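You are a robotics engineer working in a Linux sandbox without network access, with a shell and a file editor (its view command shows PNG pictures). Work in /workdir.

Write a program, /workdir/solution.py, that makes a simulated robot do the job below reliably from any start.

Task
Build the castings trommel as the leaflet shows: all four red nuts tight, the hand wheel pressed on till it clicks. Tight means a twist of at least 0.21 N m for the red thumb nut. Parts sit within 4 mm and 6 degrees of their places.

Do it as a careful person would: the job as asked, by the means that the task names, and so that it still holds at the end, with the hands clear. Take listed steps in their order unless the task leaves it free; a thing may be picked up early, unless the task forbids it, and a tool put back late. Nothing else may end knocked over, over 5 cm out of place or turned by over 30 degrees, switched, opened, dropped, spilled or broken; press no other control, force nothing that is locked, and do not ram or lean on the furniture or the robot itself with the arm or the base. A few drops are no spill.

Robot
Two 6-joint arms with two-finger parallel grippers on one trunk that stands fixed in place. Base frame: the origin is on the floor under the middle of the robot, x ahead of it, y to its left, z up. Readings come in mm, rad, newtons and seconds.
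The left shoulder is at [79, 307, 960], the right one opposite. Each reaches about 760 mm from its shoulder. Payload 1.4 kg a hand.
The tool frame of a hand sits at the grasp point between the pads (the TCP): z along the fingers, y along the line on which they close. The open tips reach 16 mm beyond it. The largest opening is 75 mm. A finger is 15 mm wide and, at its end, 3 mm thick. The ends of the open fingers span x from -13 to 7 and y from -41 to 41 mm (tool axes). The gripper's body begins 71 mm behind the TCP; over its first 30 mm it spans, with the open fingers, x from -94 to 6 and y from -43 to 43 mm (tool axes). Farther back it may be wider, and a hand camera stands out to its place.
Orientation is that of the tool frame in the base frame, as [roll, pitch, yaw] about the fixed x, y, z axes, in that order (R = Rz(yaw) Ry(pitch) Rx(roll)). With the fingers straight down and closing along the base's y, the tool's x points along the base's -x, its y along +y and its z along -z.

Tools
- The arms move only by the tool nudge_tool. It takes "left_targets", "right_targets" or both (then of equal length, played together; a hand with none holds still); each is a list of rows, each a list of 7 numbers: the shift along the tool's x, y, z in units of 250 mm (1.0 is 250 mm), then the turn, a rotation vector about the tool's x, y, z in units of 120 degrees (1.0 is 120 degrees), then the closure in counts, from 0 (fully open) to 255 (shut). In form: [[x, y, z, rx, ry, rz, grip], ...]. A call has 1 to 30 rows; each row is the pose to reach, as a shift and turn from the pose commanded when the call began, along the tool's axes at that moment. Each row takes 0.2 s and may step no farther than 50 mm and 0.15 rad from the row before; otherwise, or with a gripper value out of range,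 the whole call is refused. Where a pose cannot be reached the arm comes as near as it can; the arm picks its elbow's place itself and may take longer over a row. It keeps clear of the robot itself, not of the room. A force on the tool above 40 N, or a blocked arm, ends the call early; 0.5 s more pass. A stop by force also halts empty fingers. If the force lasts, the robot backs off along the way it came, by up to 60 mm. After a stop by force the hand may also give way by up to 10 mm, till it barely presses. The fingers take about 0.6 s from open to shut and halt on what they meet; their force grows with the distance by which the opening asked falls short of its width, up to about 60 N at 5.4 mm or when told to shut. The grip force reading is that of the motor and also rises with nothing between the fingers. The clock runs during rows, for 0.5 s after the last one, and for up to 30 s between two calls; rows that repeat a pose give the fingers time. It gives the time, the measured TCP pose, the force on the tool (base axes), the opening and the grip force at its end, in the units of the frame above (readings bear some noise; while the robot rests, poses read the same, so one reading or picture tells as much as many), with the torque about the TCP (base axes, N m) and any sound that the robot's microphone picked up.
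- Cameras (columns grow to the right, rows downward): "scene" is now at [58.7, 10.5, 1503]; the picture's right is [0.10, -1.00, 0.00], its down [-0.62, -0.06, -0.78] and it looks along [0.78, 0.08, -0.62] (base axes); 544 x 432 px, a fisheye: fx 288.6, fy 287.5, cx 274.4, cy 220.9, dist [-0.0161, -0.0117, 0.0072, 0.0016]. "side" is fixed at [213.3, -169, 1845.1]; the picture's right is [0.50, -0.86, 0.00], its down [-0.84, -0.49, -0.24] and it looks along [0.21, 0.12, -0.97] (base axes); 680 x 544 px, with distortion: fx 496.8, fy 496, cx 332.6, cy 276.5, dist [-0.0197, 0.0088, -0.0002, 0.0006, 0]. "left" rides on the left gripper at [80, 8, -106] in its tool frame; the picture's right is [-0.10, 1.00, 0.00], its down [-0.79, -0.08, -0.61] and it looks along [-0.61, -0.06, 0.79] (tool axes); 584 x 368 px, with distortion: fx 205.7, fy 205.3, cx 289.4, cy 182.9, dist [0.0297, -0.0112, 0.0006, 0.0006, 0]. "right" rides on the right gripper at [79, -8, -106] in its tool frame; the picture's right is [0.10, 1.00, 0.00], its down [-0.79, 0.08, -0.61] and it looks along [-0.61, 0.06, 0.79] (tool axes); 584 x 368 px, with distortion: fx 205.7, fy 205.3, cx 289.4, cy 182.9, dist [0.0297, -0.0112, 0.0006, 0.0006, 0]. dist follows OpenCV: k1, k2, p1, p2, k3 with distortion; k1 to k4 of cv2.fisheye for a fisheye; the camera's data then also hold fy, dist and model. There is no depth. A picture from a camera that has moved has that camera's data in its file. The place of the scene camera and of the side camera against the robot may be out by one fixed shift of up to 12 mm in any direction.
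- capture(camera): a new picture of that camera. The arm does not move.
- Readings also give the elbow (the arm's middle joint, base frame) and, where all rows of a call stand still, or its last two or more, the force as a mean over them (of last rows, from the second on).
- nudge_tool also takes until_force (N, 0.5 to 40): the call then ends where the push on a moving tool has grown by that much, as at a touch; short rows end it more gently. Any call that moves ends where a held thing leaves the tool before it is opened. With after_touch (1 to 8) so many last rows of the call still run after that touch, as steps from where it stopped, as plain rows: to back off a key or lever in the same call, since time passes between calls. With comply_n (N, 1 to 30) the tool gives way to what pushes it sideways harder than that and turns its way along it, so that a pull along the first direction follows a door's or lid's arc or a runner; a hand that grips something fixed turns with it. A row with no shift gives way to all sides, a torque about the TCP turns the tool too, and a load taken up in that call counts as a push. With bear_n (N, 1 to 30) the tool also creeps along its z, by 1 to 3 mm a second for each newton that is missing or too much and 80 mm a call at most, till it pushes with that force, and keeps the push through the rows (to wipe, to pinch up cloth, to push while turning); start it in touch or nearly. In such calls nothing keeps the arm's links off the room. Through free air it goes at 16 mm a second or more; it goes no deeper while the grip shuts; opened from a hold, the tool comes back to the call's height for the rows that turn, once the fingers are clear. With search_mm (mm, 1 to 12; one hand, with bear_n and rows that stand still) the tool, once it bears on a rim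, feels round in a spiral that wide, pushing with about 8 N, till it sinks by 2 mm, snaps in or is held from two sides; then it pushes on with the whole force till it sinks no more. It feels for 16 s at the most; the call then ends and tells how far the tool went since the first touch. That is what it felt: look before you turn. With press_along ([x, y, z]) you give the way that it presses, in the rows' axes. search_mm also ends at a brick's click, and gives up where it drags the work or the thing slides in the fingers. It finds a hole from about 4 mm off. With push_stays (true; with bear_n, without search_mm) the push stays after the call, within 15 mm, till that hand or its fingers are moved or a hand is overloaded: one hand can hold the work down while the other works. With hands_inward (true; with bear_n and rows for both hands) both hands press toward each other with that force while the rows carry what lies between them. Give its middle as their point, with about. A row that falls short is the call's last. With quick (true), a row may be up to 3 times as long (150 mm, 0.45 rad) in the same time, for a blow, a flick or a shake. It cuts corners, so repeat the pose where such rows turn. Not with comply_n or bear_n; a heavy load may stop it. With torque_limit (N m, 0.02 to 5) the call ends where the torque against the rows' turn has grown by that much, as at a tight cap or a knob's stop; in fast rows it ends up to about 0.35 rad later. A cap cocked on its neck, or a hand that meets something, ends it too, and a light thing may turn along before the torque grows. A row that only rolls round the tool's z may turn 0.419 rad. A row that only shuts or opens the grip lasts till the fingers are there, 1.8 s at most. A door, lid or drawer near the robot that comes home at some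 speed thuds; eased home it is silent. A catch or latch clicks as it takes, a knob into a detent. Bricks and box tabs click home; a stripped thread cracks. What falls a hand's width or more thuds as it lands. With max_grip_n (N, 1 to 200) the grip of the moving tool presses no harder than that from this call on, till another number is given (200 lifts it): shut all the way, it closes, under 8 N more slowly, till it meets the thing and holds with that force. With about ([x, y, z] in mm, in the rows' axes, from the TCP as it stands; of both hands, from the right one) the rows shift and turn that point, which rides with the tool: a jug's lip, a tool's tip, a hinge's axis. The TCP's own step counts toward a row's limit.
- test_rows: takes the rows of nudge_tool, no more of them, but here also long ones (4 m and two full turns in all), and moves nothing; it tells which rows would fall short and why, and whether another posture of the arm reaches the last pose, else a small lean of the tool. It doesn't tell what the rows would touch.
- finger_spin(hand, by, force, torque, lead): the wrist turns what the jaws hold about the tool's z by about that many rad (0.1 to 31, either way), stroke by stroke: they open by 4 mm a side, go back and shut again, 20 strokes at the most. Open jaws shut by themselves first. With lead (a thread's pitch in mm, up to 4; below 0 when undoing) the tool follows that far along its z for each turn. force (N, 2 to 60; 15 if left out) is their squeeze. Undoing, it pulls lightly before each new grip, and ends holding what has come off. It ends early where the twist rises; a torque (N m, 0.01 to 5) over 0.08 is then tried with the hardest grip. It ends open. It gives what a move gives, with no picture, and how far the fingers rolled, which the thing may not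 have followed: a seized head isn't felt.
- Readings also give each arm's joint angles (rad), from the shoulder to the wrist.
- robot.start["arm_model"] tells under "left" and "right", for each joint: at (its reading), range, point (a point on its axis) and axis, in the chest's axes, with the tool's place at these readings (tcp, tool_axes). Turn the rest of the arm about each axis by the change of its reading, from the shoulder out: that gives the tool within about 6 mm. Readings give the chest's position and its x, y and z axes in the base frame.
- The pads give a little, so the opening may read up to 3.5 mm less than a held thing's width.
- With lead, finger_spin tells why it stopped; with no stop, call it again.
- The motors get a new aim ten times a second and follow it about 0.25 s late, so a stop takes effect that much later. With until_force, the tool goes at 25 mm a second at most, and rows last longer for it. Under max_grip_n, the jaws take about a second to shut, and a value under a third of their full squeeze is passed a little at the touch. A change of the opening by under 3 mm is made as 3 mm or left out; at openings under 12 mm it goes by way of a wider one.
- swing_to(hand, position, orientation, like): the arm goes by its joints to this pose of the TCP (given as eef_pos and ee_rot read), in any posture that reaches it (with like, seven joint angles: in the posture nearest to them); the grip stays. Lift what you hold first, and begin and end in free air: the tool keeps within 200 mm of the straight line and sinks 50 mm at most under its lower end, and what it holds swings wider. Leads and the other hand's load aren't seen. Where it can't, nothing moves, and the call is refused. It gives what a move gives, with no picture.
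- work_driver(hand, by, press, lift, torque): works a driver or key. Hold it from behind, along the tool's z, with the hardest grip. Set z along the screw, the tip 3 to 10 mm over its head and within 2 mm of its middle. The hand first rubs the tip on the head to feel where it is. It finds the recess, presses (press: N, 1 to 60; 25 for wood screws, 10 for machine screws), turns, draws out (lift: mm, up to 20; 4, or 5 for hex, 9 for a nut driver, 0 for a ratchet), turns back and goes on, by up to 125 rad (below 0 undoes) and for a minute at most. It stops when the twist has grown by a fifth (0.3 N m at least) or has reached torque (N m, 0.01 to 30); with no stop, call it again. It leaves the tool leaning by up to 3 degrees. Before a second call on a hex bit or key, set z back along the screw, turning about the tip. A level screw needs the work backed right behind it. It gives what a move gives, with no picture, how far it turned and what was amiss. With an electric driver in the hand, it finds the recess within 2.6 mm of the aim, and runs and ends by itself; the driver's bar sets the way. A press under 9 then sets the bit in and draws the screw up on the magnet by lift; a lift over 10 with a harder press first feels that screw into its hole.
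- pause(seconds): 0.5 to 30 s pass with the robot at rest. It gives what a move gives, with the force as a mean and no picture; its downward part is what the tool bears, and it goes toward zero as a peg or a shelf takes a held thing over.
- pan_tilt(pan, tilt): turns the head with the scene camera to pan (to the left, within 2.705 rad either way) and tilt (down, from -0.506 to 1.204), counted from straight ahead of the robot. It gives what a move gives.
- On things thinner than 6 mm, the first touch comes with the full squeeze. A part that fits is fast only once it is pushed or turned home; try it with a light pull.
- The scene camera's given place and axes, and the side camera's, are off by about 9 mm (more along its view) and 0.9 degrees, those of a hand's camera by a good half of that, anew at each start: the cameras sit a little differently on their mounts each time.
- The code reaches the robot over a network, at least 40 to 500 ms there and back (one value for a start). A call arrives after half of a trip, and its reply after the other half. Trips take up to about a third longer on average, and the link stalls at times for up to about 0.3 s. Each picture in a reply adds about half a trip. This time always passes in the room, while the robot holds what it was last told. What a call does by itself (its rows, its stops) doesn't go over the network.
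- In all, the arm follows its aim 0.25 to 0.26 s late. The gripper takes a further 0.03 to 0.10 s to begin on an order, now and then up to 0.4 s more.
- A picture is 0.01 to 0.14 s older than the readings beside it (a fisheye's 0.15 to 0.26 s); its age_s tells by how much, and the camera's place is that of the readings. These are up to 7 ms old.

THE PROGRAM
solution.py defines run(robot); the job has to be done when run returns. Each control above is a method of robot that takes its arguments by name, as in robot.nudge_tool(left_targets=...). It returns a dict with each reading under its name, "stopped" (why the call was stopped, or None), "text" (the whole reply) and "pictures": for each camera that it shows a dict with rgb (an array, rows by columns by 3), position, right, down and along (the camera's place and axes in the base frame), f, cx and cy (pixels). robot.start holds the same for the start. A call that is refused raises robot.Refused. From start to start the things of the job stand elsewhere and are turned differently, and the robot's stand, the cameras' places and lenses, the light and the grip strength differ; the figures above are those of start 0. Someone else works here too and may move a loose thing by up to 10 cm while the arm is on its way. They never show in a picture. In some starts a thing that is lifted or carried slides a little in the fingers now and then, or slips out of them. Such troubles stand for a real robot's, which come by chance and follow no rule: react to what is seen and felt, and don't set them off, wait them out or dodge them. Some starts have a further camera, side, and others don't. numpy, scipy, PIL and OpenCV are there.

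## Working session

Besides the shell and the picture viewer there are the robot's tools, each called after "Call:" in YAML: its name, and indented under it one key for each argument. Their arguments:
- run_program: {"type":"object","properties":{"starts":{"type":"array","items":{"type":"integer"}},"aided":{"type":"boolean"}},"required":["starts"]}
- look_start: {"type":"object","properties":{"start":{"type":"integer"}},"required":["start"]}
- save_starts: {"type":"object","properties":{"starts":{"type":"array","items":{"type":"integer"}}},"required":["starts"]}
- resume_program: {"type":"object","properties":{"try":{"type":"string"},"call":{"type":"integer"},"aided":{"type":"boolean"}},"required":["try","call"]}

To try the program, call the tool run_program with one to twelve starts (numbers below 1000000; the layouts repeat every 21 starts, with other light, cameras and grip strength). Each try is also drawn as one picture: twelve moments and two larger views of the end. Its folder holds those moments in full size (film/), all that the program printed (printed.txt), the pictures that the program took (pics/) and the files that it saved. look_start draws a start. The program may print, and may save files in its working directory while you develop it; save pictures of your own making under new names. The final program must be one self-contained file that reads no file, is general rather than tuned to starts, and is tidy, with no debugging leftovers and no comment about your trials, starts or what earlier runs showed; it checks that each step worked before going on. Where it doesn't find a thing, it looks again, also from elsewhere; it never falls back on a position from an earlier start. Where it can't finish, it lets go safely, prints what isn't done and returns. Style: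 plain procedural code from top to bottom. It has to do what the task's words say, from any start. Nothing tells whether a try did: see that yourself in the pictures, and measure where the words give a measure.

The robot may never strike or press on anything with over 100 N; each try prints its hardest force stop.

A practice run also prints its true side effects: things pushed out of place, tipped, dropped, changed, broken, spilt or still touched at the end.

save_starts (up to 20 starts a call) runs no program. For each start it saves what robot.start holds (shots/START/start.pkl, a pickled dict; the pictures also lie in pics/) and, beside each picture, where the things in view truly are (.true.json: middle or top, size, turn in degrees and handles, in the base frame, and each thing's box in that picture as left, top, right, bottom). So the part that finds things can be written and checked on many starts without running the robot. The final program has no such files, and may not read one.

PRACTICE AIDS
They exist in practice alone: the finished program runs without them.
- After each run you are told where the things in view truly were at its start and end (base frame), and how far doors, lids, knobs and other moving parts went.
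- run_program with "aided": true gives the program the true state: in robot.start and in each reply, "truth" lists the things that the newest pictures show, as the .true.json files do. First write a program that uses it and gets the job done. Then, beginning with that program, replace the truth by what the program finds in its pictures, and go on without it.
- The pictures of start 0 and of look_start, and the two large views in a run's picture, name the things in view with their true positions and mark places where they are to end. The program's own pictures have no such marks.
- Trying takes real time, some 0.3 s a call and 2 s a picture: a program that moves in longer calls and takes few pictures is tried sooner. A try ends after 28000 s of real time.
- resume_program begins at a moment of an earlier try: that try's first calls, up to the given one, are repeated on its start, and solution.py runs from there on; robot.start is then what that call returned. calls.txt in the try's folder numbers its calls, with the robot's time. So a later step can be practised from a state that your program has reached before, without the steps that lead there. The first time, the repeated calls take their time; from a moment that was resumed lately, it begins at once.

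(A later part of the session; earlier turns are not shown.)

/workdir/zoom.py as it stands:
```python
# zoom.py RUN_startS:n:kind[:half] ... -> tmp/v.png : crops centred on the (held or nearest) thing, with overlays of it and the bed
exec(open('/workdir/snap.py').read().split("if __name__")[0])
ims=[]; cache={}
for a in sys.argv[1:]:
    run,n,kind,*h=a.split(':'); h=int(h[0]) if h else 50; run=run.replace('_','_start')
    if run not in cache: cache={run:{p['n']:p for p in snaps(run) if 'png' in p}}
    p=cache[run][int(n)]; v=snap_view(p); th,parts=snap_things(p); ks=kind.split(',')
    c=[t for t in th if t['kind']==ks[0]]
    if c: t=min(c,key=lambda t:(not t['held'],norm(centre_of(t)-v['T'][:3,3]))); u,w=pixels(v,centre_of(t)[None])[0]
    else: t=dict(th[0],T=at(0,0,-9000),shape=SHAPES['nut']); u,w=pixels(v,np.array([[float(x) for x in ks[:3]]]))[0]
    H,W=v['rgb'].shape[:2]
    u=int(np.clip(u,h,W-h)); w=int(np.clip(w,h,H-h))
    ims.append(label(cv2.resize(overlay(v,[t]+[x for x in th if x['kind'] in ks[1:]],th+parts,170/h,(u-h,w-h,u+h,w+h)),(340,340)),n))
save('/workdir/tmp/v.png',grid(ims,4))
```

Call:
run_program:
  starts: [1167,1170,1156,1176,1179,1181,1184,1185,1186,1187,1192,1194]
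  aided: true

```text
start 1167: the program ran to its end; ended at 1630 s after 671 calls; force stops 0; side effects: none; picture: runs/021_start1167/film.png
truly, at the start (base frame, mm): trommel bed plate middle [439.0, 70.0, 810.0], turned -91.0 degrees; roller stand middle [250.0, 236.0, 775.0], turned -158.0 degrees; white brush post middle [409.0, -133.0, 796.0], turned -89.0 degrees; roller stand middle [310.0, 329.0, 775.0], turned -90.0 degrees; white brush post middle [410.0, -183.0, 796.0], turned -89.0 degrees; yellow roller middle [421.0, 270.0, 769.0], turned -90.0 degrees; yellow roller middle [421.0, 332.0, 769.0], turned -90.0 degrees; yellow roller middle [487.0, 270.0, 769.0], turned -90.0 degrees; yellow roller middle [487.0, 332.0, 769.0], turned -90.0 degrees; black catch pan middle [254.0, -389.0, 765.0], turned -21.0 degrees; orange catch pan middle [305.0, -270.0, 765.0], turned -89.0 degrees; white catch pan middle [430.0, -392.0, 765.0], turned -116.0 degrees; mesh brush middle [554.0, -229.0, 757.0], turned -89.0 degrees; mesh drum middle [532.0, 546.0, 849.0], turned -84.0 degrees; feed hopper middle [343.0, 488.0, 814.0], turned -141.0 degrees; red thumb nut middle [490.0, -282.0, 757.0], turned -42.0 degrees
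truly, at the end (base frame, mm): trommel bed plate middle [439.0, 70.0, 810.0], turned -91.0 degrees; roller stand middle [441.0, 156.0, 780.0], turned -91.0 degrees; white brush post middle [515.0, 113.0, 801.0], turned -21.0 degrees; roller stand middle [439.0, -16.0, 780.0], turned -91.0 degrees; white brush post middle [514.0, 23.0, 801.0], turned 16.0 degrees; yellow roller middle [396.0, -15.0, 799.0], turned -91.0 degrees; yellow roller middle [398.0, 155.0, 799.0], turned -91.0 degrees; yellow roller middle [481.0, -16.0, 799.0], turned -91.0 degrees; yellow roller middle [484.0, 154.0, 799.0], turned -91.0 degrees; black catch pan middle [438.0, 105.0, 772.0], turned -91.0 degrees; orange catch pan middle [440.0, 38.0, 770.0], turned 89.0 degrees; white catch pan middle [438.0, -57.0, 770.0], turned -91.0 degrees; mesh brush middle [506.0, 68.0, 856.0], turned -90.0 degrees; mesh drum middle [440.0, 58.0, 855.0], turned 179.0 degrees; feed hopper middle [441.0, 195.0, 819.0], turned -91.0 degrees; red thumb nut middle [514.0, 24.0, 872.0], turned 11.0 degrees

start 1170: the program ran to its end; ended at 2029 s after 763 calls; force stops 0; side effects: none; picture: runs/021_start1170/film.png
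truly, at the start (base frame, mm): trommel bed plate middle [505.0, -72.0, 810.0], turned -170.0 degrees; roller stand middle [372.0, 133.0, 774.0], turned 8.0 degrees; white brush post middle [510.0, -227.0, 796.0], turned -90.0 degrees; roller stand middle [409.0, 244.0, 775.0], turned -100.0 degrees; white brush post middle [510.0, -277.0, 796.0], turned -90.0 degrees; yellow roller middle [514.0, 180.0, 769.0], turned -87.0 degrees; yellow roller middle [511.0, 242.0, 769.0], turned -87.0 degrees; yellow roller middle [580.0, 184.0, 769.0], turned -87.0 degrees; yellow roller middle [576.0, 246.0, 769.0], turned -87.0 degrees; black catch pan middle [398.0, -498.0, 763.0], turned -98.0 degrees; orange catch pan middle [405.0, -363.0, 765.0], turned -90.0 degrees; white catch pan middle [540.0, -484.0, 765.0], turned -14.0 degrees; mesh brush middle [654.0, -325.0, 757.0], turned -90.0 degrees; mesh drum middle [541.0, 357.0, 851.0], turned -168.0 degrees; feed hopper middle [331.0, 361.0, 814.0], turned 164.0 degrees; red thumb nut middle [589.0, -269.0, 757.0], turned 15.0 degrees
truly, at the end (base frame, mm): trommel bed plate middle [414.0, -22.0, 810.0], turned -92.0 degrees; roller stand middle [411.0, -107.0, 780.0], turned 88.0 degrees; white brush post middle [492.0, 21.0, 801.0], turned -46.0 degrees; roller stand middle [415.0, 63.0, 780.0], turned -92.0 degrees; white brush post middle [489.0, -70.0, 801.0], turned 14.0 degrees; yellow roller middle [454.0, -107.0, 799.0], turned -92.0 degrees; yellow roller middle [458.0, 63.0, 799.0], turned -92.0 degrees; yellow roller middle [369.0, -105.0, 799.0], turned -92.0 degrees; yellow roller middle [373.0, 65.0, 799.0], turned -92.0 degrees; black catch pan middle [416.0, 11.0, 770.0], turned -91.0 degrees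; orange catch pan middle [413.0, -56.0, 770.0], turned 88.0 degrees; white catch pan middle [412.0, -147.0, 770.0], turned 89.0 degrees; mesh brush middle [481.0, -25.0, 856.0], turned -90.0 degrees; mesh drum middle [413.0, -34.0, 855.0], turned 179.0 degrees; feed hopper middle [417.0, 103.0, 819.0], turned -92.0 degrees; red thumb nut middle [491.0, 21.0, 872.0], turned 22.0 degrees

start 1156: the program ran to its end; ended at 1757 s after 779 calls; force stops 0; side effects: none; picture: runs/021_start1156/film.png
truly, at the start (base frame, mm): trommel bed plate middle [530.0, 70.0, 810.0], turned -90.0 degrees; roller stand middle [366.0, 235.0, 766.0], turned -120.0 degrees; white brush post middle [489.0, -132.0, 796.0], turned -87.0 degrees; roller stand middle [393.0, 382.0, 775.0], turned -93.0 degrees; white brush post middle [491.0, -182.0, 796.0], turned -87.0 degrees; yellow roller middle [501.0, 316.0, 769.0], turned -93.0 degrees; yellow roller middle [505.0, 378.0, 769.0], turned -93.0 degrees; yellow roller middle [567.0, 313.0, 769.0], turned -93.0 degrees; yellow roller middle [570.0, 375.0, 769.0], turned -93.0 degrees; black catch pan middle [402.0, -376.0, 765.0], turned 79.0 degrees; orange catch pan middle [390.0, -272.0, 765.0], turned -87.0 degrees; white catch pan middle [535.0, -365.0, 765.0], turned -87.0 degrees; mesh brush middle [630.0, -273.0, 757.0], turned 99.0 degrees; mesh drum middle [576.0, 534.0, 851.0], turned -58.0 degrees; feed hopper middle [652.0, 373.0, 814.0], turned 131.0 degrees; red thumb nut middle [337.0, -127.0, 757.0], turned -125.0 degrees
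truly, at the end (base frame, mm): trommel bed plate middle [417.0, 91.0, 810.0], turned -88.0 degrees; roller stand middle [420.0, 6.0, 780.0], turned -88.0 degrees; white brush post middle [491.0, 137.0, 801.0], turned -27.0 degrees; roller stand middle [415.0, 176.0, 780.0], turned -89.0 degrees; white brush post middle [493.0, 47.0, 801.0], turned 16.0 degrees; yellow roller middle [463.0, 6.0, 799.0], turned -88.0 degrees; yellow roller middle [457.0, 176.0, 799.0], turned -89.0 degrees; yellow roller middle [377.0, 4.0, 799.0], turned -88.0 degrees; yellow roller middle [372.0, 174.0, 799.0], turned -89.0 degrees; black catch pan middle [416.0, 124.0, 770.0], turned 91.0 degrees; orange catch pan middle [418.0, 55.0, 770.0], turned -88.0 degrees; white catch pan middle [422.0, -35.0, 770.0], turned -88.0 degrees; mesh brush middle [484.0, 92.0, 856.0], turned -87.0 degrees; mesh drum middle [418.0, 77.0, 855.0], turned -178.0 degrees; feed hopper middle [413.0, 214.0, 819.0], turned -88.0 degrees; red thumb nut middle [415.0, 176.0, 774.0], turned 140.0 degrees

start 1176: the program ran to its end; ended at 1657 s after 711 calls; force stops 0; side effects: none; picture: runs/021_start1176/film.png
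truly, at the start (base frame, mm): trommel bed plate middle [530.0, -30.0, 810.0], turned -90.0 degrees; roller stand middle [393.0, 178.0, 775.0], turned -92.0 degrees; white brush post middle [513.0, -230.0, 796.0], turned -92.0 degrees; roller stand middle [392.0, 262.0, 775.0], turned -104.0 degrees; white brush post middle [511.0, -280.0, 796.0], turned -92.0 degrees; yellow roller middle [505.0, 177.0, 769.0], turned -92.0 degrees; yellow roller middle [507.0, 239.0, 769.0], turned -92.0 degrees; yellow roller middle [571.0, 174.0, 769.0], turned -92.0 degrees; yellow roller middle [573.0, 236.0, 769.0], turned -92.0 degrees; black catch pan middle [373.0, -496.0, 764.0], turned -172.0 degrees; orange catch pan middle [403.0, -362.0, 765.0], turned -92.0 degrees; white catch pan middle [490.0, -481.0, 765.0], turned 52.0 degrees; mesh brush middle [650.0, -399.0, 757.0], turned -15.0 degrees; mesh drum middle [598.0, 377.0, 851.0], turned 178.0 degrees; feed hopper middle [439.0, 425.0, 814.0], turned -144.0 degrees; red thumb nut middle [660.0, -213.0, 757.0], turned -105.0 degrees
truly, at the end (base frame, mm): trommel bed plate middle [413.0, -29.0, 810.0], turned -88.0 degrees; roller stand middle [411.0, 57.0, 780.0], turned -89.0 degrees; white brush post middle [488.0, 18.0, 801.0], turned -42.0 degrees; roller stand middle [415.0, -114.0, 780.0], turned -89.0 degrees; white brush post middle [490.0, -72.0, 801.0], turned 1.0 degrees; yellow roller middle [457.0, -112.0, 799.0], turned -89.0 degrees; yellow roller middle [454.0, 58.0, 799.0], turned -89.0 degrees; yellow roller middle [372.0, -114.0, 799.0], turned -89.0 degrees; yellow roller middle [368.0, 56.0, 799.0], turned -89.0 degrees; black catch pan middle [412.0, 4.0, 770.0], turned -88.0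 degrees; orange catch pan middle [415.0, -64.0, 770.0], turned 91.0 degrees; white catch pan middle [417.0, -156.0, 770.0], turned 92.0 degrees; mesh brush middle [480.0, -26.0, 856.0], turned -87.0 degrees; mesh drum middle [413.0, -41.0, 855.0], turned -179.0 degrees; feed hopper middle [410.0, 96.0, 819.0], turned -88.0 degrees; red thumb nut middle [488.0, 18.0, 872.0], turned -138.0 degrees

start 1179: the program ran to its end; ended at 1513 s after 598 calls; force stops 0; side effects: none; picture: runs/021_start1179/film.png
truly, at the start (base frame, mm): trommel bed plate middle [466.0, 172.0, 810.0], turned -90.0 degrees; roller stand middle [364.0, 369.0, 775.0], turned -89.0 degrees; white brush post middle [460.0, -27.0, 796.0], turned -90.0 degrees; roller stand middle [363.0, 431.0, 775.0], turned -89.0 degrees; white brush post middle [460.0, -77.0, 796.0], turned -90.0 degrees; yellow roller middle [475.0, 374.0, 769.0], turned -89.0 degrees; yellow roller middle [474.0, 436.0, 769.0], turned -89.0 degrees; yellow roller middle [541.0, 376.0, 769.0], turned -89.0 degrees; yellow roller middle [540.0, 438.0, 769.0], turned -89.0 degrees; black catch pan middle [321.0, -269.0, 765.0], turned -65.0 degrees; orange catch pan middle [355.0, -163.0, 765.0], turned -90.0 degrees; white catch pan middle [517.0, -260.0, 765.0], turned 119.0 degrees; mesh brush middle [620.0, -247.0, 757.0], turned -86.0 degrees; mesh drum middle [605.0, 545.0, 851.0], turned -61.0 degrees; feed hopper middle [382.0, 621.0, 814.0], turned 96.0 degrees; red thumb nut middle [309.0, -14.0, 757.0], turned 30.0 degrees
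truly, at the end (base frame, mm): trommel bed plate middle [413.0, 170.0, 810.0], turned -89.0 degrees; roller stand middle [413.0, 254.0, 780.0], turned -89.0 degrees; white brush post middle [488.0, 216.0, 801.0], turned -14.0 degrees; roller stand middle [413.0, 85.0, 780.0], turned -90.0 degrees; white brush post middle [490.0, 126.0, 801.0], turned 25.0 degrees; yellow roller middle [454.0, 86.0, 799.0], turned -90.0 degrees; yellow roller middle [454.0, 254.0, 799.0], turned -89.0 degrees; yellow roller middle [371.0, 86.0, 799.0], turned -90.0 degrees; yellow roller middle [370.0, 255.0, 799.0], turned -90.0 degrees; black catch pan middle [413.0, 204.0, 770.0], turned 91.0 degrees; orange catch pan middle [412.0, 137.0, 770.0], turned -89.0 degrees; white catch pan middle [415.0, 43.0, 770.0], turned 91.0 degrees; mesh brush middle [472.0, 170.0, 816.0], turned -88.0 degrees; mesh drum middle [605.0, 544.0, 851.0], turned -61.0 degrees; feed hopper middle [382.0, 621.0, 814.0], turned 96.0 degrees; red thumb nut middle [412.0, 255.0, 774.0], turned 139.0 degrees

start 1181: the program ran to its end; ended at 1715 s after 728 calls; force stops 0; side effects: none; picture: runs/021_start1181/film.png
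truly, at the start (base frame, mm): trommel bed plate middle [480.0, 120.0, 810.0], turned -90.0 degrees; roller stand middle [305.0, 570.0, 775.0], turned -29.0 degrees; white brush post middle [460.0, -77.0, 796.0], turned -90.0 degrees; roller stand middle [337.0, 423.0, 775.0], turned -65.0 degrees; white brush post middle [460.0, -127.0, 796.0], turned -90.0 degrees; yellow roller middle [476.0, 351.0, 769.0], turned -91.0 degrees; yellow roller middle [477.0, 413.0, 769.0], turned -91.0 degrees; yellow roller middle [542.0, 350.0, 769.0], turned -91.0 degrees; yellow roller middle [543.0, 412.0, 769.0], turned -91.0 degrees; black catch pan middle [322.0, -332.0, 765.0], turned -172.0 degrees; orange catch pan middle [355.0, -213.0, 765.0], turned -90.0 degrees; white catch pan middle [468.0, -294.0, 765.0], turned -173.0 degrees; mesh brush middle [630.0, -253.0, 757.0], turned 65.0 degrees; mesh drum middle [504.0, 527.0, 851.0], turned 166.0 degrees; feed hopper middle [387.0, 523.0, 814.0], turned -91.0 degrees; red thumb nut middle [578.0, -104.0, 757.0], turned 138.0 degrees
truly, at the end (base frame, mm): trommel bed plate middle [408.0, 134.0, 810.0], turned -90.0 degrees; roller stand middle [407.0, 49.0, 780.0], turned -90.0 degrees; white brush post middle [483.0, 179.0, 801.0], turned 13.0 degrees; roller stand middle [407.0, 219.0, 780.0], turned -90.0 degrees; white brush post middle [483.0, 89.0, 801.0], turned 0.0 degrees; yellow roller middle [450.0, 50.0, 799.0], turned -90.0 degrees; yellow roller middle [450.0, 220.0, 799.0], turned -90.0 degrees; yellow roller middle [365.0, 50.0, 799.0], turned -90.0 degrees; yellow roller middle [365.0, 220.0, 799.0], turned -90.0 degrees; black catch pan middle [407.0, 168.0, 770.0], turned -90.0 degrees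; orange catch pan middle [406.0, 98.0, 770.0], turned -90.0 degrees; white catch pan middle [409.0, 7.0, 770.0], turned 90.0 degrees; mesh brush middle [475.0, 134.0, 856.0], turned -90.0 degrees; mesh drum middle [407.0, 122.0, 855.0], turned -180.0 degrees; feed hopper middle [408.0, 259.0, 819.0], turned -90.0 degrees; red thumb nut middle [484.0, 179.0, 872.0], turned 153.0 degrees

start 1184: the program ran to its end; ended at 1738 s after 760 calls; force stops 0; side effects: none; picture: runs/021_start1184/film.png
truly, at the start (base frame, mm): trommel bed plate middle [501.0, 107.0, 810.0], turned 10.0 degrees; roller stand middle [424.0, 275.0, 775.0], turned -72.0 degrees; white brush post middle [510.0, -128.0, 796.0], turned -89.0 degrees; roller stand middle [353.0, 396.0, 775.0], turned -166.0 degrees; white brush post middle [511.0, -178.0, 796.0], turned -89.0 degrees; yellow roller middle [521.0, 270.0, 769.0], turned -90.0 degrees; yellow roller middle [521.0, 332.0, 769.0], turned -90.0 degrees; yellow roller middle [587.0, 270.0, 769.0], turned -90.0 degrees; yellow roller middle [587.0, 332.0, 769.0], turned -90.0 degrees; black catch pan middle [351.0, -381.0, 765.0], turned -165.0 degrees; orange catch pan middle [407.0, -265.0, 765.0], turned -89.0 degrees; white catch pan middle [499.0, -392.0, 765.0], turned -134.0 degrees; mesh brush middle [655.0, -224.0, 757.0], turned -89.0 degrees; mesh drum middle [623.0, 469.0, 851.0], turned 5.0 degrees; feed hopper middle [419.0, 509.0, 814.0], turned -114.0 degrees; red thumb nut middle [391.0, -96.0, 752.0], turned 126.0 degrees
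truly, at the end (base frame, mm): trommel bed plate middle [418.0, 71.0, 810.0], turned -91.0 degrees; roller stand middle [418.0, 156.0, 780.0], turned -91.0 degrees; white brush post middle [495.0, 115.0, 801.0], turned -16.0 degrees; roller stand middle [418.0, -14.0, 780.0], turned -91.0 degrees; white brush post middle [494.0, 25.0, 801.0], turned 17.0 degrees; yellow roller middle [461.0, -14.0, 799.0], turned -91.0 degrees; yellow roller middle [460.0, 156.0, 799.0], turned -91.0 degrees; yellow roller middle [375.0, -13.0, 799.0], turned -91.0 degrees; yellow roller middle [375.0, 157.0, 799.0], turned -91.0 degrees; black catch pan middle [417.0, 104.0, 770.0], turned -91.0 degrees; orange catch pan middle [418.0, 37.0, 770.0], turned 89.0 degrees; white catch pan middle [418.0, -55.0, 770.0], turned -91.0 degrees; mesh brush middle [485.0, 70.0, 856.0], turned -89.0 degrees; mesh drum middle [418.0, 60.0, 855.0], turned -180.0 degrees; feed hopper middle [419.0, 196.0, 819.0], turned -91.0 degrees; red thumb nut middle [494.0, 115.0, 872.0], turned -121.0 degrees

start 1185: the program ran to its end; ended at 469 s after 222 calls; force stops 0; side effects: none; picture: runs/021_start1185/film.png
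truly, at the start (base frame, mm): trommel bed plate middle [468.0, 69.0, 810.0], turned 11.0 degrees; roller stand middle [316.0, 244.0, 775.0], turned -119.0 degrees; white brush post middle [443.0, -110.0, 796.0], turned -91.0 degrees; roller stand middle [354.0, 322.0, 775.0], turned 59.0 degrees; white brush post middle [442.0, -160.0, 796.0], turned -91.0 degrees; yellow roller middle [469.0, 246.0, 769.0], turned -90.0 degrees; yellow roller middle [468.0, 308.0, 769.0], turned -90.0 degrees; yellow roller middle [535.0, 246.0, 769.0], turned -90.0 degrees; yellow roller middle [534.0, 308.0, 769.0], turned -90.0 degrees; black catch pan middle [344.0, -362.0, 765.0], turned 124.0 degrees; orange catch pan middle [336.0, -245.0, 765.0], turned -91.0 degrees; white catch pan middle [558.0, -380.0, 764.0], turned 133.0 degrees; mesh brush middle [588.0, -260.0, 757.0], turned -164.0 degrees; mesh drum middle [567.0, 476.0, 851.0], turned 7.0 degrees; feed hopper middle [302.0, 449.0, 814.0], turned -172.0 degrees; red thumb nut middle [305.0, -109.0, 757.0], turned -91.0 degrees
truly, at the end (base frame, mm): trommel bed plate middle [432.0, 65.0, 810.0], turned -92.0 degrees; roller stand middle [403.0, 543.0, 766.0], turned -97.0 degrees; white brush post middle [423.0, -146.0, 796.0], turned -90.0 degrees; roller stand middle [435.0, 150.0, 780.0], turned 88.0 degrees; white brush post middle [423.0, -196.0, 796.0], turned -89.0 degrees; yellow roller middle [475.0, 264.0, 769.0], turned -90.0 degrees; yellow roller middle [475.0, 326.0, 769.0], turned -90.0 degrees; yellow roller middle [541.0, 264.0, 769.0], turned -90.0 degrees; yellow roller middle [541.0, 325.0, 769.0], turned -90.0 degrees; black catch pan middle [331.0, -398.0, 765.0], turned 126.0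 degrees; orange catch pan middle [320.0, -281.0, 765.0], turned -89.0 degrees; white catch pan middle [547.0, -414.0, 764.0], turned 134.0 degrees; mesh brush middle [572.0, -290.0, 757.0], turned -161.0 degrees; mesh drum middle [577.0, 493.0, 851.0], turned 6.0 degrees; feed hopper middle [312.0, 470.0, 814.0], turned -172.0 degrees; red thumb nut middle [286.0, -147.0, 757.0], turned -90.0 degrees

start 1186: the program ran to its end; ended at 1924 s after 738 calls; force stops 0; side effects: none; picture: runs/021_start1186/film.png
truly, at the start (base frame, mm): trommel bed plate middle [504.0, 24.0, 810.0], turned -170.0 degrees; roller stand middle [405.0, 249.0, 775.0], turned 20.0 degrees; white brush post middle [508.0, -147.0, 796.0], turned -90.0 degrees; roller stand middle [410.0, 492.0, 755.0], turned 88.0 degrees; white brush post middle [508.0, -197.0, 796.0], turned -90.0 degrees; yellow roller middle [515.0, 185.0, 769.0], turned -90.0 degrees; yellow roller middle [516.0, 247.0, 769.0], turned -90.0 degrees; yellow roller middle [581.0, 185.0, 769.0], turned -90.0 degrees; yellow roller middle [582.0, 247.0, 769.0], turned -90.0 degrees; black catch pan middle [402.0, -390.0, 765.0], turned -106.0 degrees; orange catch pan middle [403.0, -283.0, 765.0], turned -90.0 degrees; white catch pan middle [647.0, -417.0, 764.0], turned -30.0 degrees; mesh brush middle [652.0, -245.0, 757.0], turned -90.0 degrees; mesh drum middle [562.0, 392.0, 851.0], turned -1.0 degrees; feed hopper middle [692.0, 309.0, 805.0], turned 30.0 degrees; red thumb nut middle [340.0, -148.0, 757.0], turned 3.0 degrees
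truly, at the end (base frame, mm): trommel bed plate middle [417.0, 18.0, 810.0], turned -93.0 degrees; roller stand middle [422.0, 102.0, 780.0], turned 87.0 degrees; white brush post middle [495.0, 59.0, 801.0], turned -2.0 degrees; roller stand middle [413.0, -67.0, 780.0], turned 87.0 degrees; white brush post middle [491.0, -31.0, 801.0], turned -2.0 degrees; yellow roller middle [456.0, -71.0, 799.0], turned -93.0 degrees; yellow roller middle [465.0, 100.0, 799.0], turned -93.0 degrees; yellow roller middle [370.0, -66.0, 799.0], turned -93.0 degrees; yellow roller middle [379.0, 104.0, 799.0], turned -93.0 degrees; black catch pan middle [420.0, 52.0, 770.0], turned -93.0 degrees; orange catch pan middle [417.0, -18.0, 770.0], turned 87.0 degrees; white catch pan middle [411.0, -109.0, 770.0], turned 86.0 degrees; mesh brush middle [485.0, 15.0, 856.0], turned -91.0 degrees; mesh drum middle [417.0, 5.0, 855.0], turned -3.0 degrees; feed hopper middle [422.0, 142.0, 819.0], turned -93.0 degrees; red thumb nut middle [491.0, -31.0, 872.0], turned -109.0 degrees

start 1187: the program ran to its end; ended at 1516 s after 650 calls; force stops 0; side effects: none; picture: runs/021_start1187/film.png
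truly, at the start (base frame, mm): trommel bed plate middle [454.0, 18.0, 810.0], turned -89.0 degrees; roller stand middle [310.0, 217.0, 775.0], turned -90.0 degrees; white brush post middle [410.0, -177.0, 796.0], turned -90.0 degrees; roller stand middle [270.0, 285.0, 775.0], turned 96.0 degrees; white brush post middle [410.0, -227.0, 796.0], turned -90.0 degrees; yellow roller middle [421.0, 220.0, 769.0], turned -90.0 degrees; yellow roller middle [421.0, 282.0, 769.0], turned -90.0 degrees; yellow roller middle [487.0, 220.0, 769.0], turned -90.0 degrees; yellow roller middle [487.0, 282.0, 769.0], turned -90.0 degrees; black catch pan middle [315.0, -414.0, 765.0], turned 75.0 degrees; orange catch pan middle [305.0, -313.0, 765.0], turned -90.0 degrees; white catch pan middle [461.0, -433.0, 765.0], turned 53.0 degrees; mesh brush middle [571.0, -405.0, 757.0], turned 91.0 degrees; mesh drum middle [507.0, 499.0, 849.0], turned -78.0 degrees; feed hopper middle [252.0, 426.0, 814.0], turned -65.0 degrees; red thumb nut middle [272.0, -177.0, 757.0], turned -90.0 degrees
truly, at the end (base frame, mm): trommel bed plate middle [454.0, 18.0, 810.0], turned -89.0 degrees; roller stand middle [453.0, 104.0, 780.0], turned -89.0 degrees; white brush post middle [528.0, 65.0, 801.0], turned -15.0 degrees; roller stand middle [456.0, -66.0, 780.0], turned -89.0 degrees; white brush post middle [530.0, -25.0, 801.0], turned -71.0 degrees; yellow roller middle [413.0, -66.0, 799.0], turned -89.0 degrees; yellow roller middle [410.0, 104.0, 799.0], turned -89.0 degrees; yellow roller middle [499.0, -64.0, 799.0], turned -89.0 degrees; yellow roller middle [496.0, 105.0, 799.0], turned -89.0 degrees; black catch pan middle [453.0, 51.0, 770.0], turned -89.0 degrees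; orange catch pan middle [455.0, -17.0, 770.0], turned -88.0 degrees; white catch pan middle [457.0, -108.0, 770.0], turned 91.0 degrees; mesh brush middle [521.0, 20.0, 856.0], turned -87.0 degrees; mesh drum middle [455.0, 8.0, 855.0], turned -179.0 degrees; feed hopper middle [451.0, 143.0, 819.0], turned -89.0 degrees; red thumb nut middle [529.0, 65.0, 872.0], turned -75.0 degrees

start 1192: the program ran to its end; ended at 1506 s after 663 calls; force stops 0; side effects: none; picture: runs/021_start1192/film.png
truly, at the start (base frame, mm): trommel bed plate middle [451.0, -15.0, 810.0], turned -168.0 degrees; roller stand middle [449.0, 470.0, 775.0], turned 176.0 degrees; white brush post middle [460.0, -177.0, 796.0], turned -90.0 degrees; roller stand middle [274.0, 320.0, 773.0], turned -18.0 degrees; white brush post middle [460.0, -227.0, 796.0], turned -90.0 degrees; yellow roller middle [467.0, 230.0, 769.0], turned -90.0 degrees; yellow roller middle [467.0, 292.0, 769.0], turned -90.0 degrees; yellow roller middle [533.0, 230.0, 769.0], turned -90.0 degrees; yellow roller middle [533.0, 292.0, 769.0], turned -90.0 degrees; black catch pan middle [354.0, -432.0, 765.0], turned 105.0 degrees; orange catch pan middle [355.0, -313.0, 765.0], turned -90.0 degrees; white catch pan middle [495.0, -412.0, 765.0], turned -90.0 degrees; mesh brush middle [617.0, -329.0, 757.0], turned 110.0 degrees; mesh drum middle [615.0, 416.0, 851.0], turned -96.0 degrees; feed hopper middle [361.0, 453.0, 814.0], turned -51.0 degrees; red thumb nut middle [298.0, -171.0, 757.0], turned -84.0 degrees
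truly, at the end (base frame, mm): trommel bed plate middle [430.0, 26.0, 810.0], turned -90.0 degrees; roller stand middle [431.0, -59.0, 780.0], turned 90.0 degrees; white brush post middle [505.0, 71.0, 801.0], turned 0.0 degrees; roller stand middle [429.0, 111.0, 780.0], turned 90.0 degrees; white brush post middle [506.0, -19.0, 801.0], turned 15.0 degrees; yellow roller middle [474.0, -58.0, 799.0], turned -90.0 degrees; yellow roller middle [471.0, 112.0, 799.0], turned -90.0 degrees; yellow roller middle [388.0, -59.0, 799.0], turned -90.0 degrees; yellow roller middle [386.0, 111.0, 799.0], turned -90.0 degrees; black catch pan middle [430.0, 58.0, 770.0], turned 91.0 degrees; orange catch pan middle [431.0, -9.0, 770.0], turned -89.0 degrees; white catch pan middle [431.0, -101.0, 770.0], turned -89.0 degrees; mesh brush middle [497.0, 27.0, 856.0], turned -88.0 degrees; mesh drum middle [430.0, 14.0, 855.0], turned -179.0 degrees; feed hopper middle [429.0, 150.0, 819.0], turned -90.0 degrees; red thumb nut middle [430.0, 111.0, 774.0], turned -87.0 degrees

start 1194: the program ran to its end; ended at 1779 s after 750 calls; force stops 0; side effects: none; picture: runs/021_start1194/film.png
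truly, at the start (base frame, mm): trommel bed plate middle [514.0, 128.0, 810.0], turned 154.0 degrees; roller stand middle [397.0, 572.0, 775.0], turned -83.0 degrees; white brush post middle [512.0, -64.0, 796.0], turned -90.0 degrees; roller stand middle [395.0, 366.0, 775.0], turned 50.0 degrees; white brush post middle [512.0, -114.0, 796.0], turned -90.0 degrees; yellow roller middle [521.0, 320.0, 769.0], turned -90.0 degrees; yellow roller middle [521.0, 382.0, 769.0], turned -90.0 degrees; yellow roller middle [587.0, 320.0, 769.0], turned -90.0 degrees; yellow roller middle [587.0, 382.0, 769.0], turned -90.0 degrees; black catch pan middle [408.0, -290.0, 765.0], turned -90.0 degrees; orange catch pan middle [408.0, -200.0, 765.0], turned -90.0 degrees; white catch pan middle [575.0, -309.0, 765.0], turned 109.0 degrees; mesh brush middle [656.0, -161.0, 757.0], turned -90.0 degrees; mesh drum middle [627.0, 598.0, 849.0], turned 153.0 degrees; feed hopper middle [746.0, 492.0, 764.0], turned -74.0 degrees; red thumb nut middle [509.0, -236.0, 757.0], turned -136.0 degrees
truly, at the end (base frame, mm): trommel bed plate middle [427.0, 123.0, 810.0], turned -89.0 degrees; roller stand middle [430.0, 39.0, 780.0], turned -89.0 degrees; white brush post middle [502.0, 169.0, 801.0], turned -31.0 degrees; roller stand middle [425.0, 209.0, 780.0], turned 91.0 degrees; white brush post middle [503.0, 80.0, 801.0], turned 3.0 degrees; yellow roller middle [472.0, 39.0, 799.0], turned -89.0 degrees; yellow roller middle [468.0, 209.0, 799.0], turned -89.0 degrees; yellow roller middle [387.0, 37.0, 799.0], turned -89.0 degrees; yellow roller middle [383.0, 207.0, 799.0], turned -89.0 degrees; black catch pan middle [426.0, 158.0, 770.0], turned -88.0 degrees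; orange catch pan middle [428.0, 90.0, 770.0], turned -88.0 degrees; white catch pan middle [431.0, -3.0, 770.0], turned 92.0 degrees; mesh brush middle [494.0, 126.0, 856.0], turned -88.0 degrees; mesh drum middle [428.0, 110.0, 855.0], turned 1.0 degrees; feed hopper middle [424.0, 248.0, 819.0], turned -88.0 degrees; red thumb nut middle [504.0, 80.0, 872.0], turned 107.0 degrees
```

```bash
cd /workdir; for d in runs/021_*; do echo "$(basename $d): $(grep -E 'ERROR|CRASH|Not done|is built' $d/log.txt | sed -E 's/ +[0-9]+ (ERROR|SAID) e=/:/' | cut -c1-70 | tr '\n' ';')"; done; awk '$1>=128' runs/021_start1185/log.txt | grep -vE "hang by|tall kind" | cut -c1-150 | head -75
```

```text
021_start1156:  730:the wheel is not where it was; 779:The trommel is built.;
021_start1167:  671:The trommel is built.;
021_start1170:  408:the black_pan is not where it was; 763:The trommel is built.;
021_start1176:  711:The trommel is built.;
021_start1179:  505:the brush does not sit in its place; 540:the brush does not sit in its place; 552:no hand can take the brush; 581:no hand can take the brush; 593:no hand can take the brush; 598:Not done: brush, nut, nut, drum, hopper, wheel;
021_start1181:  728:The trommel is built.;
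021_start1184:  760:The trommel is built.;
021_start1185:  127:no hand can take the stand; 152:no hand can take the stand; 178:no hand can take the stand; 195:no hand can take the stand; 221:no hand can take the stand; 222:Not done: stand, nut, nut, roller, roller, roller, roller, black_;
021_start1186:  738:The trommel is built.;
021_start1187:  650:The trommel is built.;
021_start1192:  663:The trommel is built.;
021_start1194:  750:The trommel is built.;
 129   290   .pic c=scene f=bed:0.48(0.6) left_:0.55(7.9) right:0.60(0.5)
 130   290   .pic c=scene f=
 131   290   .pic c=scene f=bed:0.48(0.5)
 133   294   .pic c=left f=
 135   297   .pic c=left f=left_:0.70(2.0)
 137   303   .pic c=left f=left_:0.70(0.6) bed:0.60(0.8)
 139   306   .pic c=left f=left_:0.64(2.8) bed:0.59(1.4)
 141   310   .pic c=left f=left_:0.73(1.8)
 143   313   .pic c=left f=left_:0.67(1.8) bed:0.58(1.6)
 146   324   .pic c=right f=right:0.78(1.0) bed:0.51(1.1)
 148   327   .pic c=right f=right:0.66(1.6) bed:0.52(2.1)
 150   332   .pic c=right f=right:0.67(2.7)
 152   334 ERROR e=no hand can take the stand
 152   334   .pic c=right f=right:0.64(4.9) bed:0.52(3.3)
 155   342   .pic c=scene f=bed:0.47(0.7) left_:0.52(6.7) right:0.61(0.6)
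 156   342   .pic c=scene f=
 157   342   .pic c=scene f=bed:0.48(0.5)
 159   346   .pic c=left f=
 161   348   .pic c=left f=left_:0.62(2.1)
 163   354   .pic c=left f=left_:0.69(0.9) bed:0.61(0.6)
 165   357   .pic c=left f=left_:0.63(2.4) bed:0.58(1.4)
 167   361   .pic c=left f=left_:0.73(1.5)
 169   364   .pic c=left f=left_:0.65(1.5) bed:0.58(1.6)
 172   375   .pic c=right f=right:0.78(0.6) bed:0.50(1.6)
 174   378   .pic c=right f=right:0.67(1.1) bed:0.53(1.9)
 176   382   .pic c=right f=right:0.71(2.8)
 178   385 ERROR e=no hand can take the stand
 178   385   .pic c=right f=right:0.66(3.0) bed:0.52(1.8)
 181   391   .pic c=scene f=bed:0.48(0.9) left_:0.52(5.9) right:0.60(0.6)
 182   391   .pic c=scene f=
 183   391   .pic c=scene f=bed:0.48(0.5)
 185   395   .pic c=left f=
 187   399   .pic c=left f=left_:0.65(2.1)
 189   404   .pic c=left f=left_:0.71(0.8) bed:0.60(0.6)
 191   408   .pic c=left f=left_:0.64(3.2) bed:0.61(2.3)
 193   412   .pic c=left f=left_:0.73(1.7)
 195   415 ERROR e=no hand can take the stand
 195   415   .pic c=left f=left_:0.66(1.3) bed:0.58(1.6)
 198   421   .pic c=scene f=bed:0.48(1.0) left_:0.54(4.8) right:0.61(0.6)
 199   421   .pic c=scene f=
 200   421   .pic c=scene f=bed:0.47(0.7)
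 202   424   .pic c=left f=
 204   428   .pic c=left f=left_:0.46(4.4)
 206   433   .pic c=left f=left_:0.71(0.7) bed:0.60(1.0)
 208   436   .pic c=left f=left_:0.64(2.9) bed:0.62(1.4)
 210   440   .pic c=left f=left_:0.73(1.8)
 212   443   .pic c=left f=left_:0.65(1.6) bed:0.58(1.4)
 215   453   .pic c=right f=right:0.78(0.4) bed:0.50(1.5)
 217   457   .pic c=right f=right:0.66(1.1) bed:0.51(2.0)
 219   461   .pic c=right f=right:0.66(2.4)
 221   464 ERROR e=no hand can take the stand
 221   464   .pic c=right f=right:0.60(3.0) bed:0.50(2.7)
 221   464 == stand False real=835 cpu=92
 222   469 == clear_hands True real=839 cpu=92
 222   469 SAID e=Not done: stand, nut, nut, roller, roller, roller, roller, black_pan, orange_pan, white_pan, post, post, brush, nut, nut, drum, hopp
```

```bash
cd /workdir && sed -n '/plan brush/,$p' runs/021_start1179/log.txt | grep -vE "tall kind" | cut -c1-150 | head -70
```

```text
 478  1226 plan brush hand=right cost=2.72 k=128 spot=False
 478  1226   .pic c=scene f=
 481  1236   .pic c=right f=right:0.49(3.3) brush:0.45(3.4)
 482  1240 hang by=[4.5 1.6 2.8] turn=0.31
 483  1242 at grasp miss=[ 0.6  0.2 -0.8]
 484  1244 shut width=63.70 due=63.40
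 485  1246 lifted short=2.12
 485  1246 route short=0 top=945.47
 487  1250 watch s=[38.7 42.6 16.1 26.8 32.6 56.3 56.4 60.4 14.3] moved=[-2.   0.1  0.  -0.4  9.3 -0.5] slid=True
 487  1250   .pic c=right f=bed:0.71(1.2) brush:0.68(0.4)
 488  1254 hang by=[-5.5 -2.2 -6.1] turn=0.73
 489  1254 watch s=[58.8 49.2 17.7 26.6 60.9 55.3 61.  14.9 24.5] moved=[ 0.2  0.2 -0.3 -0.3 -0.  -0.2] slid=True
 489  1254 hover off=[ 2.1 -5.8 -0.8] attempt=0
 489  1254   .pic c=right f=bed:0.73(0.7) brush:0.66(0.2)
 490  1258 peck off=[-0.2  0.8 -2.2]
 491  1265 rub off=[ 0.5  0.1 -8.6]
 492  1267 down off=[ 0.1  2.8 18.5]
 493  1272 shaken off=[-1.   3.3 16.1]
 494  1276 shaken off=[-0.4  3.4 14.8]
 495  1281 shaken off=[ 0.2  4.2 11.7]
 498  1286 misfit brush found=True shift=[0.5 1.3 5.7] turn=3.79
 498  1286   .pic c=right f=bed:0.38(0.7) brush:0.47(6.7)
 500  1292   .pic c=right f=bed:0.61(1.5) brush:0.32(3.3)
 503  1303 misfit brush found=True shift=[-1.4 -1.6  5.2] turn=11.61
 503  1303   .pic c=left f=bed:0.48(3.3) brush:0.44(3.5)
 505  1308 misfit brush found=True shift=[-4.9 -3.   6.4] turn=13.07
 505  1308 ERROR e=the brush does not sit in its place
 505  1308   .pic c=left f=bed:0.73(1.5) brush:0.41(4.4)
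 511  1320   .pic c=scene f=bed:0.46(0.8) left_:0.45(5.6) right:0.52(2.7)
 512  1320 plan brush hand=left cost=1.64 k=87 spot=False
 512  1320   .pic c=scene f=
 514  1324   .pic c=left f=bed:0.63(0.7) brush:0.53(5.4)
 515  1328 hang by=[0.1 2.5 1.6] turn=0.45
 516  1330 at grasp miss=[ 2.4  0.1 -1.1]
 517  1332 shut width=63.70 due=63.40
 518  1334 lifted short=-4.19
 518  1334 route short=0 top=936.47
 520  1336 watch s=[44.2 32.9 28.9 28.7 26.2 35.2 23.6 20.7 32.2] moved=[-0.3  0.3  0.5  0.2 -1.1 -0.2] slid=False
 520  1336   .pic c=left f=bed:0.76(0.9) brush:0.45(0.5)
 521  1340 hang by=[-2.7 -1.2 -2.1] turn=0.79
 522  1340 watch s=[41.8 32.1 26.4 30.1 34.2 42.6 22.1 25.3 30.8] moved=[-0.7  0.   1.5 -0.7 15.4 -0.8] slid=True
 522  1340 hover off=[ 0.7 -4.5 -1.7] attempt=0
 522  1340   .pic c=left f=bed:0.78(0.5) brush:0.55(0.4)
 523  1345 peck off=[ 0.8 -1.9 -4.3]
 524  1346 down off=[-1.4  2.2 15.9]
 525  1351 shaken off=[-0.2  0.7  6.5]
 526  1356 shaken off=[-0.2  0.6  6.4]
 527  1361 shaken off=[-1.2 -1.9  4.8]
 530  1365   .pic c=left f=bed:0.53(0.2) brush:0.14(4.9)
 532  1368   .pic c=left f=bed:0.31(2.7) brush:0.15(10.5)
 535  1379   .pic c=right f=bed:0.43(1.2) brush:0.14(5.1)
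 537  1384   .pic c=right f=bed:0.59(1.9) brush:0.18(4.4)
 540  1394 ERROR e=the brush does not sit in its place
 540  1394   .pic c=left f=bed:0.28(1.2) brush:0.13(9.2)
 546  1405   .pic c=scene f=bed:0.44(0.9) left_:0.47(6.5) right:0.52(2.8)
 547  1405   .pic c=scene f=
 548  1405   .pic c=scene f=bed:0.44(0.8)
 550  1410   .pic c=left f=right:0.65(0.6) left_:0.65(0.3) bed:0.52(1.1)
 552  1413 ERROR e=no hand can take the brush
 552  1413   .pic c=left f=right:0.71(1.3) left_:0.65(1.9) bed:0.52(0.6)
 558  1425   .pic c=scene f=bed:0.45(0.8) left_:0.45(5.4) right:0.52(2.2)
 559  1425   .pic c=scene f=
 560  1425   .pic c=scene f=bed:0.44(0.6)
 562  1430   .pic c=left f=right:0.71(1.3) left_:0.63(0.6) bed:0.43(1.5)
 564  1434   .pic c=left f=right:0.68(1.1) bed:0.57(0.7)
 566  1440   .pic c=left f=right:0.64(2.0) left_:0.64(4.0) bed:0.57(2.0)
 568  1443   .pic c=left f=left_:0.67(2.4) bed:0.65(1.5)
 570  1447   .pic c=left f=left_:0.65(0.6)
 572  1451   .pic c=left f=left_:0.62(1.2) bed:0.53(1.3)
 575  1463   .pic c=right f=right:0.57(0.9) bed:0.44(2.0)
```

```bash
cd /workdir && export OMP_NUM_THREADS=1; awk '$1>=23 && $1<128' runs/021_start1185/log.txt | grep -E "found|plan|dragged|ERROR|watch|stand" | cut -c1-230; python3 zoom.py 021_1179:481:brush:110 021_1179:487:brush:130 021_1179:489:brush,bed:130 021_1179:498:brush,post:130 021_1179:500:brush,post:130 021_1179:503:brush,post:130 021_1179:505:brush,post:130 021_1179:514:brush,post:130 021_1179:522:brush,bed:130 021_1179:530:post,bed:130 021_1179:537:post,bed:130 021_1179:550:post,bed:100
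```

```text
  23    43 found r=tab lea27 bed24 lef16 rig22 dru38 ora36 bla41 whe31 bru40 rol rol rol rol nut49 nut48 nut46 nut42 pos pos whi23 hop30 sta26 sta23 marks=[ 250.7  -11.5    0.4  467.2   57.3   10.9  452.   347.1  -89.1  442.5 -240
  24    43 plan stand hand=left cost=inf k=4 spot=False
  26    63   .pic c=left f=fing+:0.92(0.8) left_:0.58(3.8) bed:0.58(1.3) stand:0.65(1.4)
  33    81 watch s=[63.2 44.3 26.4 21.6 57.1 56.6 39.4 27.1 17.8] moved=[-0.2 -0.1 -0.1 -0.2 -0.1 -0.1] slid=False
  33    81   .pic c=left f=left_:0.48(2.7) bed:0.63(1.7) stand:0.64(0.3)
  37    89 plan nut hand=right cost=inf k=7 spot=False
  37    89   .pic c=left f=fing+:0.83(1.2) left_:0.56(2.3) bed:0.61(0.8) stand:0.60(0.5)
  46   111 watch s=[61.2 52.7 11.3 50.6 55.9 55.3] moved=[-1.8 -0.  -0.3 -1.8 -1.   0.9] slid=False
  88   192 dragged bed=[431.   54.  -91.5] end=[425.7  53.6 -90. ]
 109   238 found r=tab lea31 bed26 lef20 rig19 dru40 ora35 bla43 whe28 bru43 rol rol rol rol nut45 nut47 nut44 nut36 pos pos whi24 hop28 sta21 sta23 marks=[ 251.7   -6.7    0.3  430.5   52.6  -91.8  461.5  365.9  -90.2  426.7 -275
 110   238 plan stand hand=left cost=0.56 k=5 spot=False
 112   258   .pic c=left f=left_:0.60(0.7) bed:0.60(1.6) stand:0.60(1.2)
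 118   269 watch s=[65.  51.1 29.3 22.  57.8 57.8 57.  25.4 22.9] moved=[-0.6 -0.1  0.8 -0.1 -0.1 -0. ] slid=False
 118   269   .pic c=left f=bed:0.64(0.2) stand:0.67(1.0)
 120   272 watch s=[64.7 48.6 27.9 18.8 57.9 57.9 57.9 28.2 21.7] moved=[-0.1 -0.   0.  -0.   0.1  0. ] slid=False
 126   286 misfit stand found=True shift=[-0.7 -0.4  1. ] turn=0.30
 126   286   .pic c=left f=bed:0.62(0.6) stand:0.69(0.9)
 126   286 == stand True real=558 cpu=55
 126   286 SAID e=In place: stand
 127   286 ERROR e=no hand can take the stand
```

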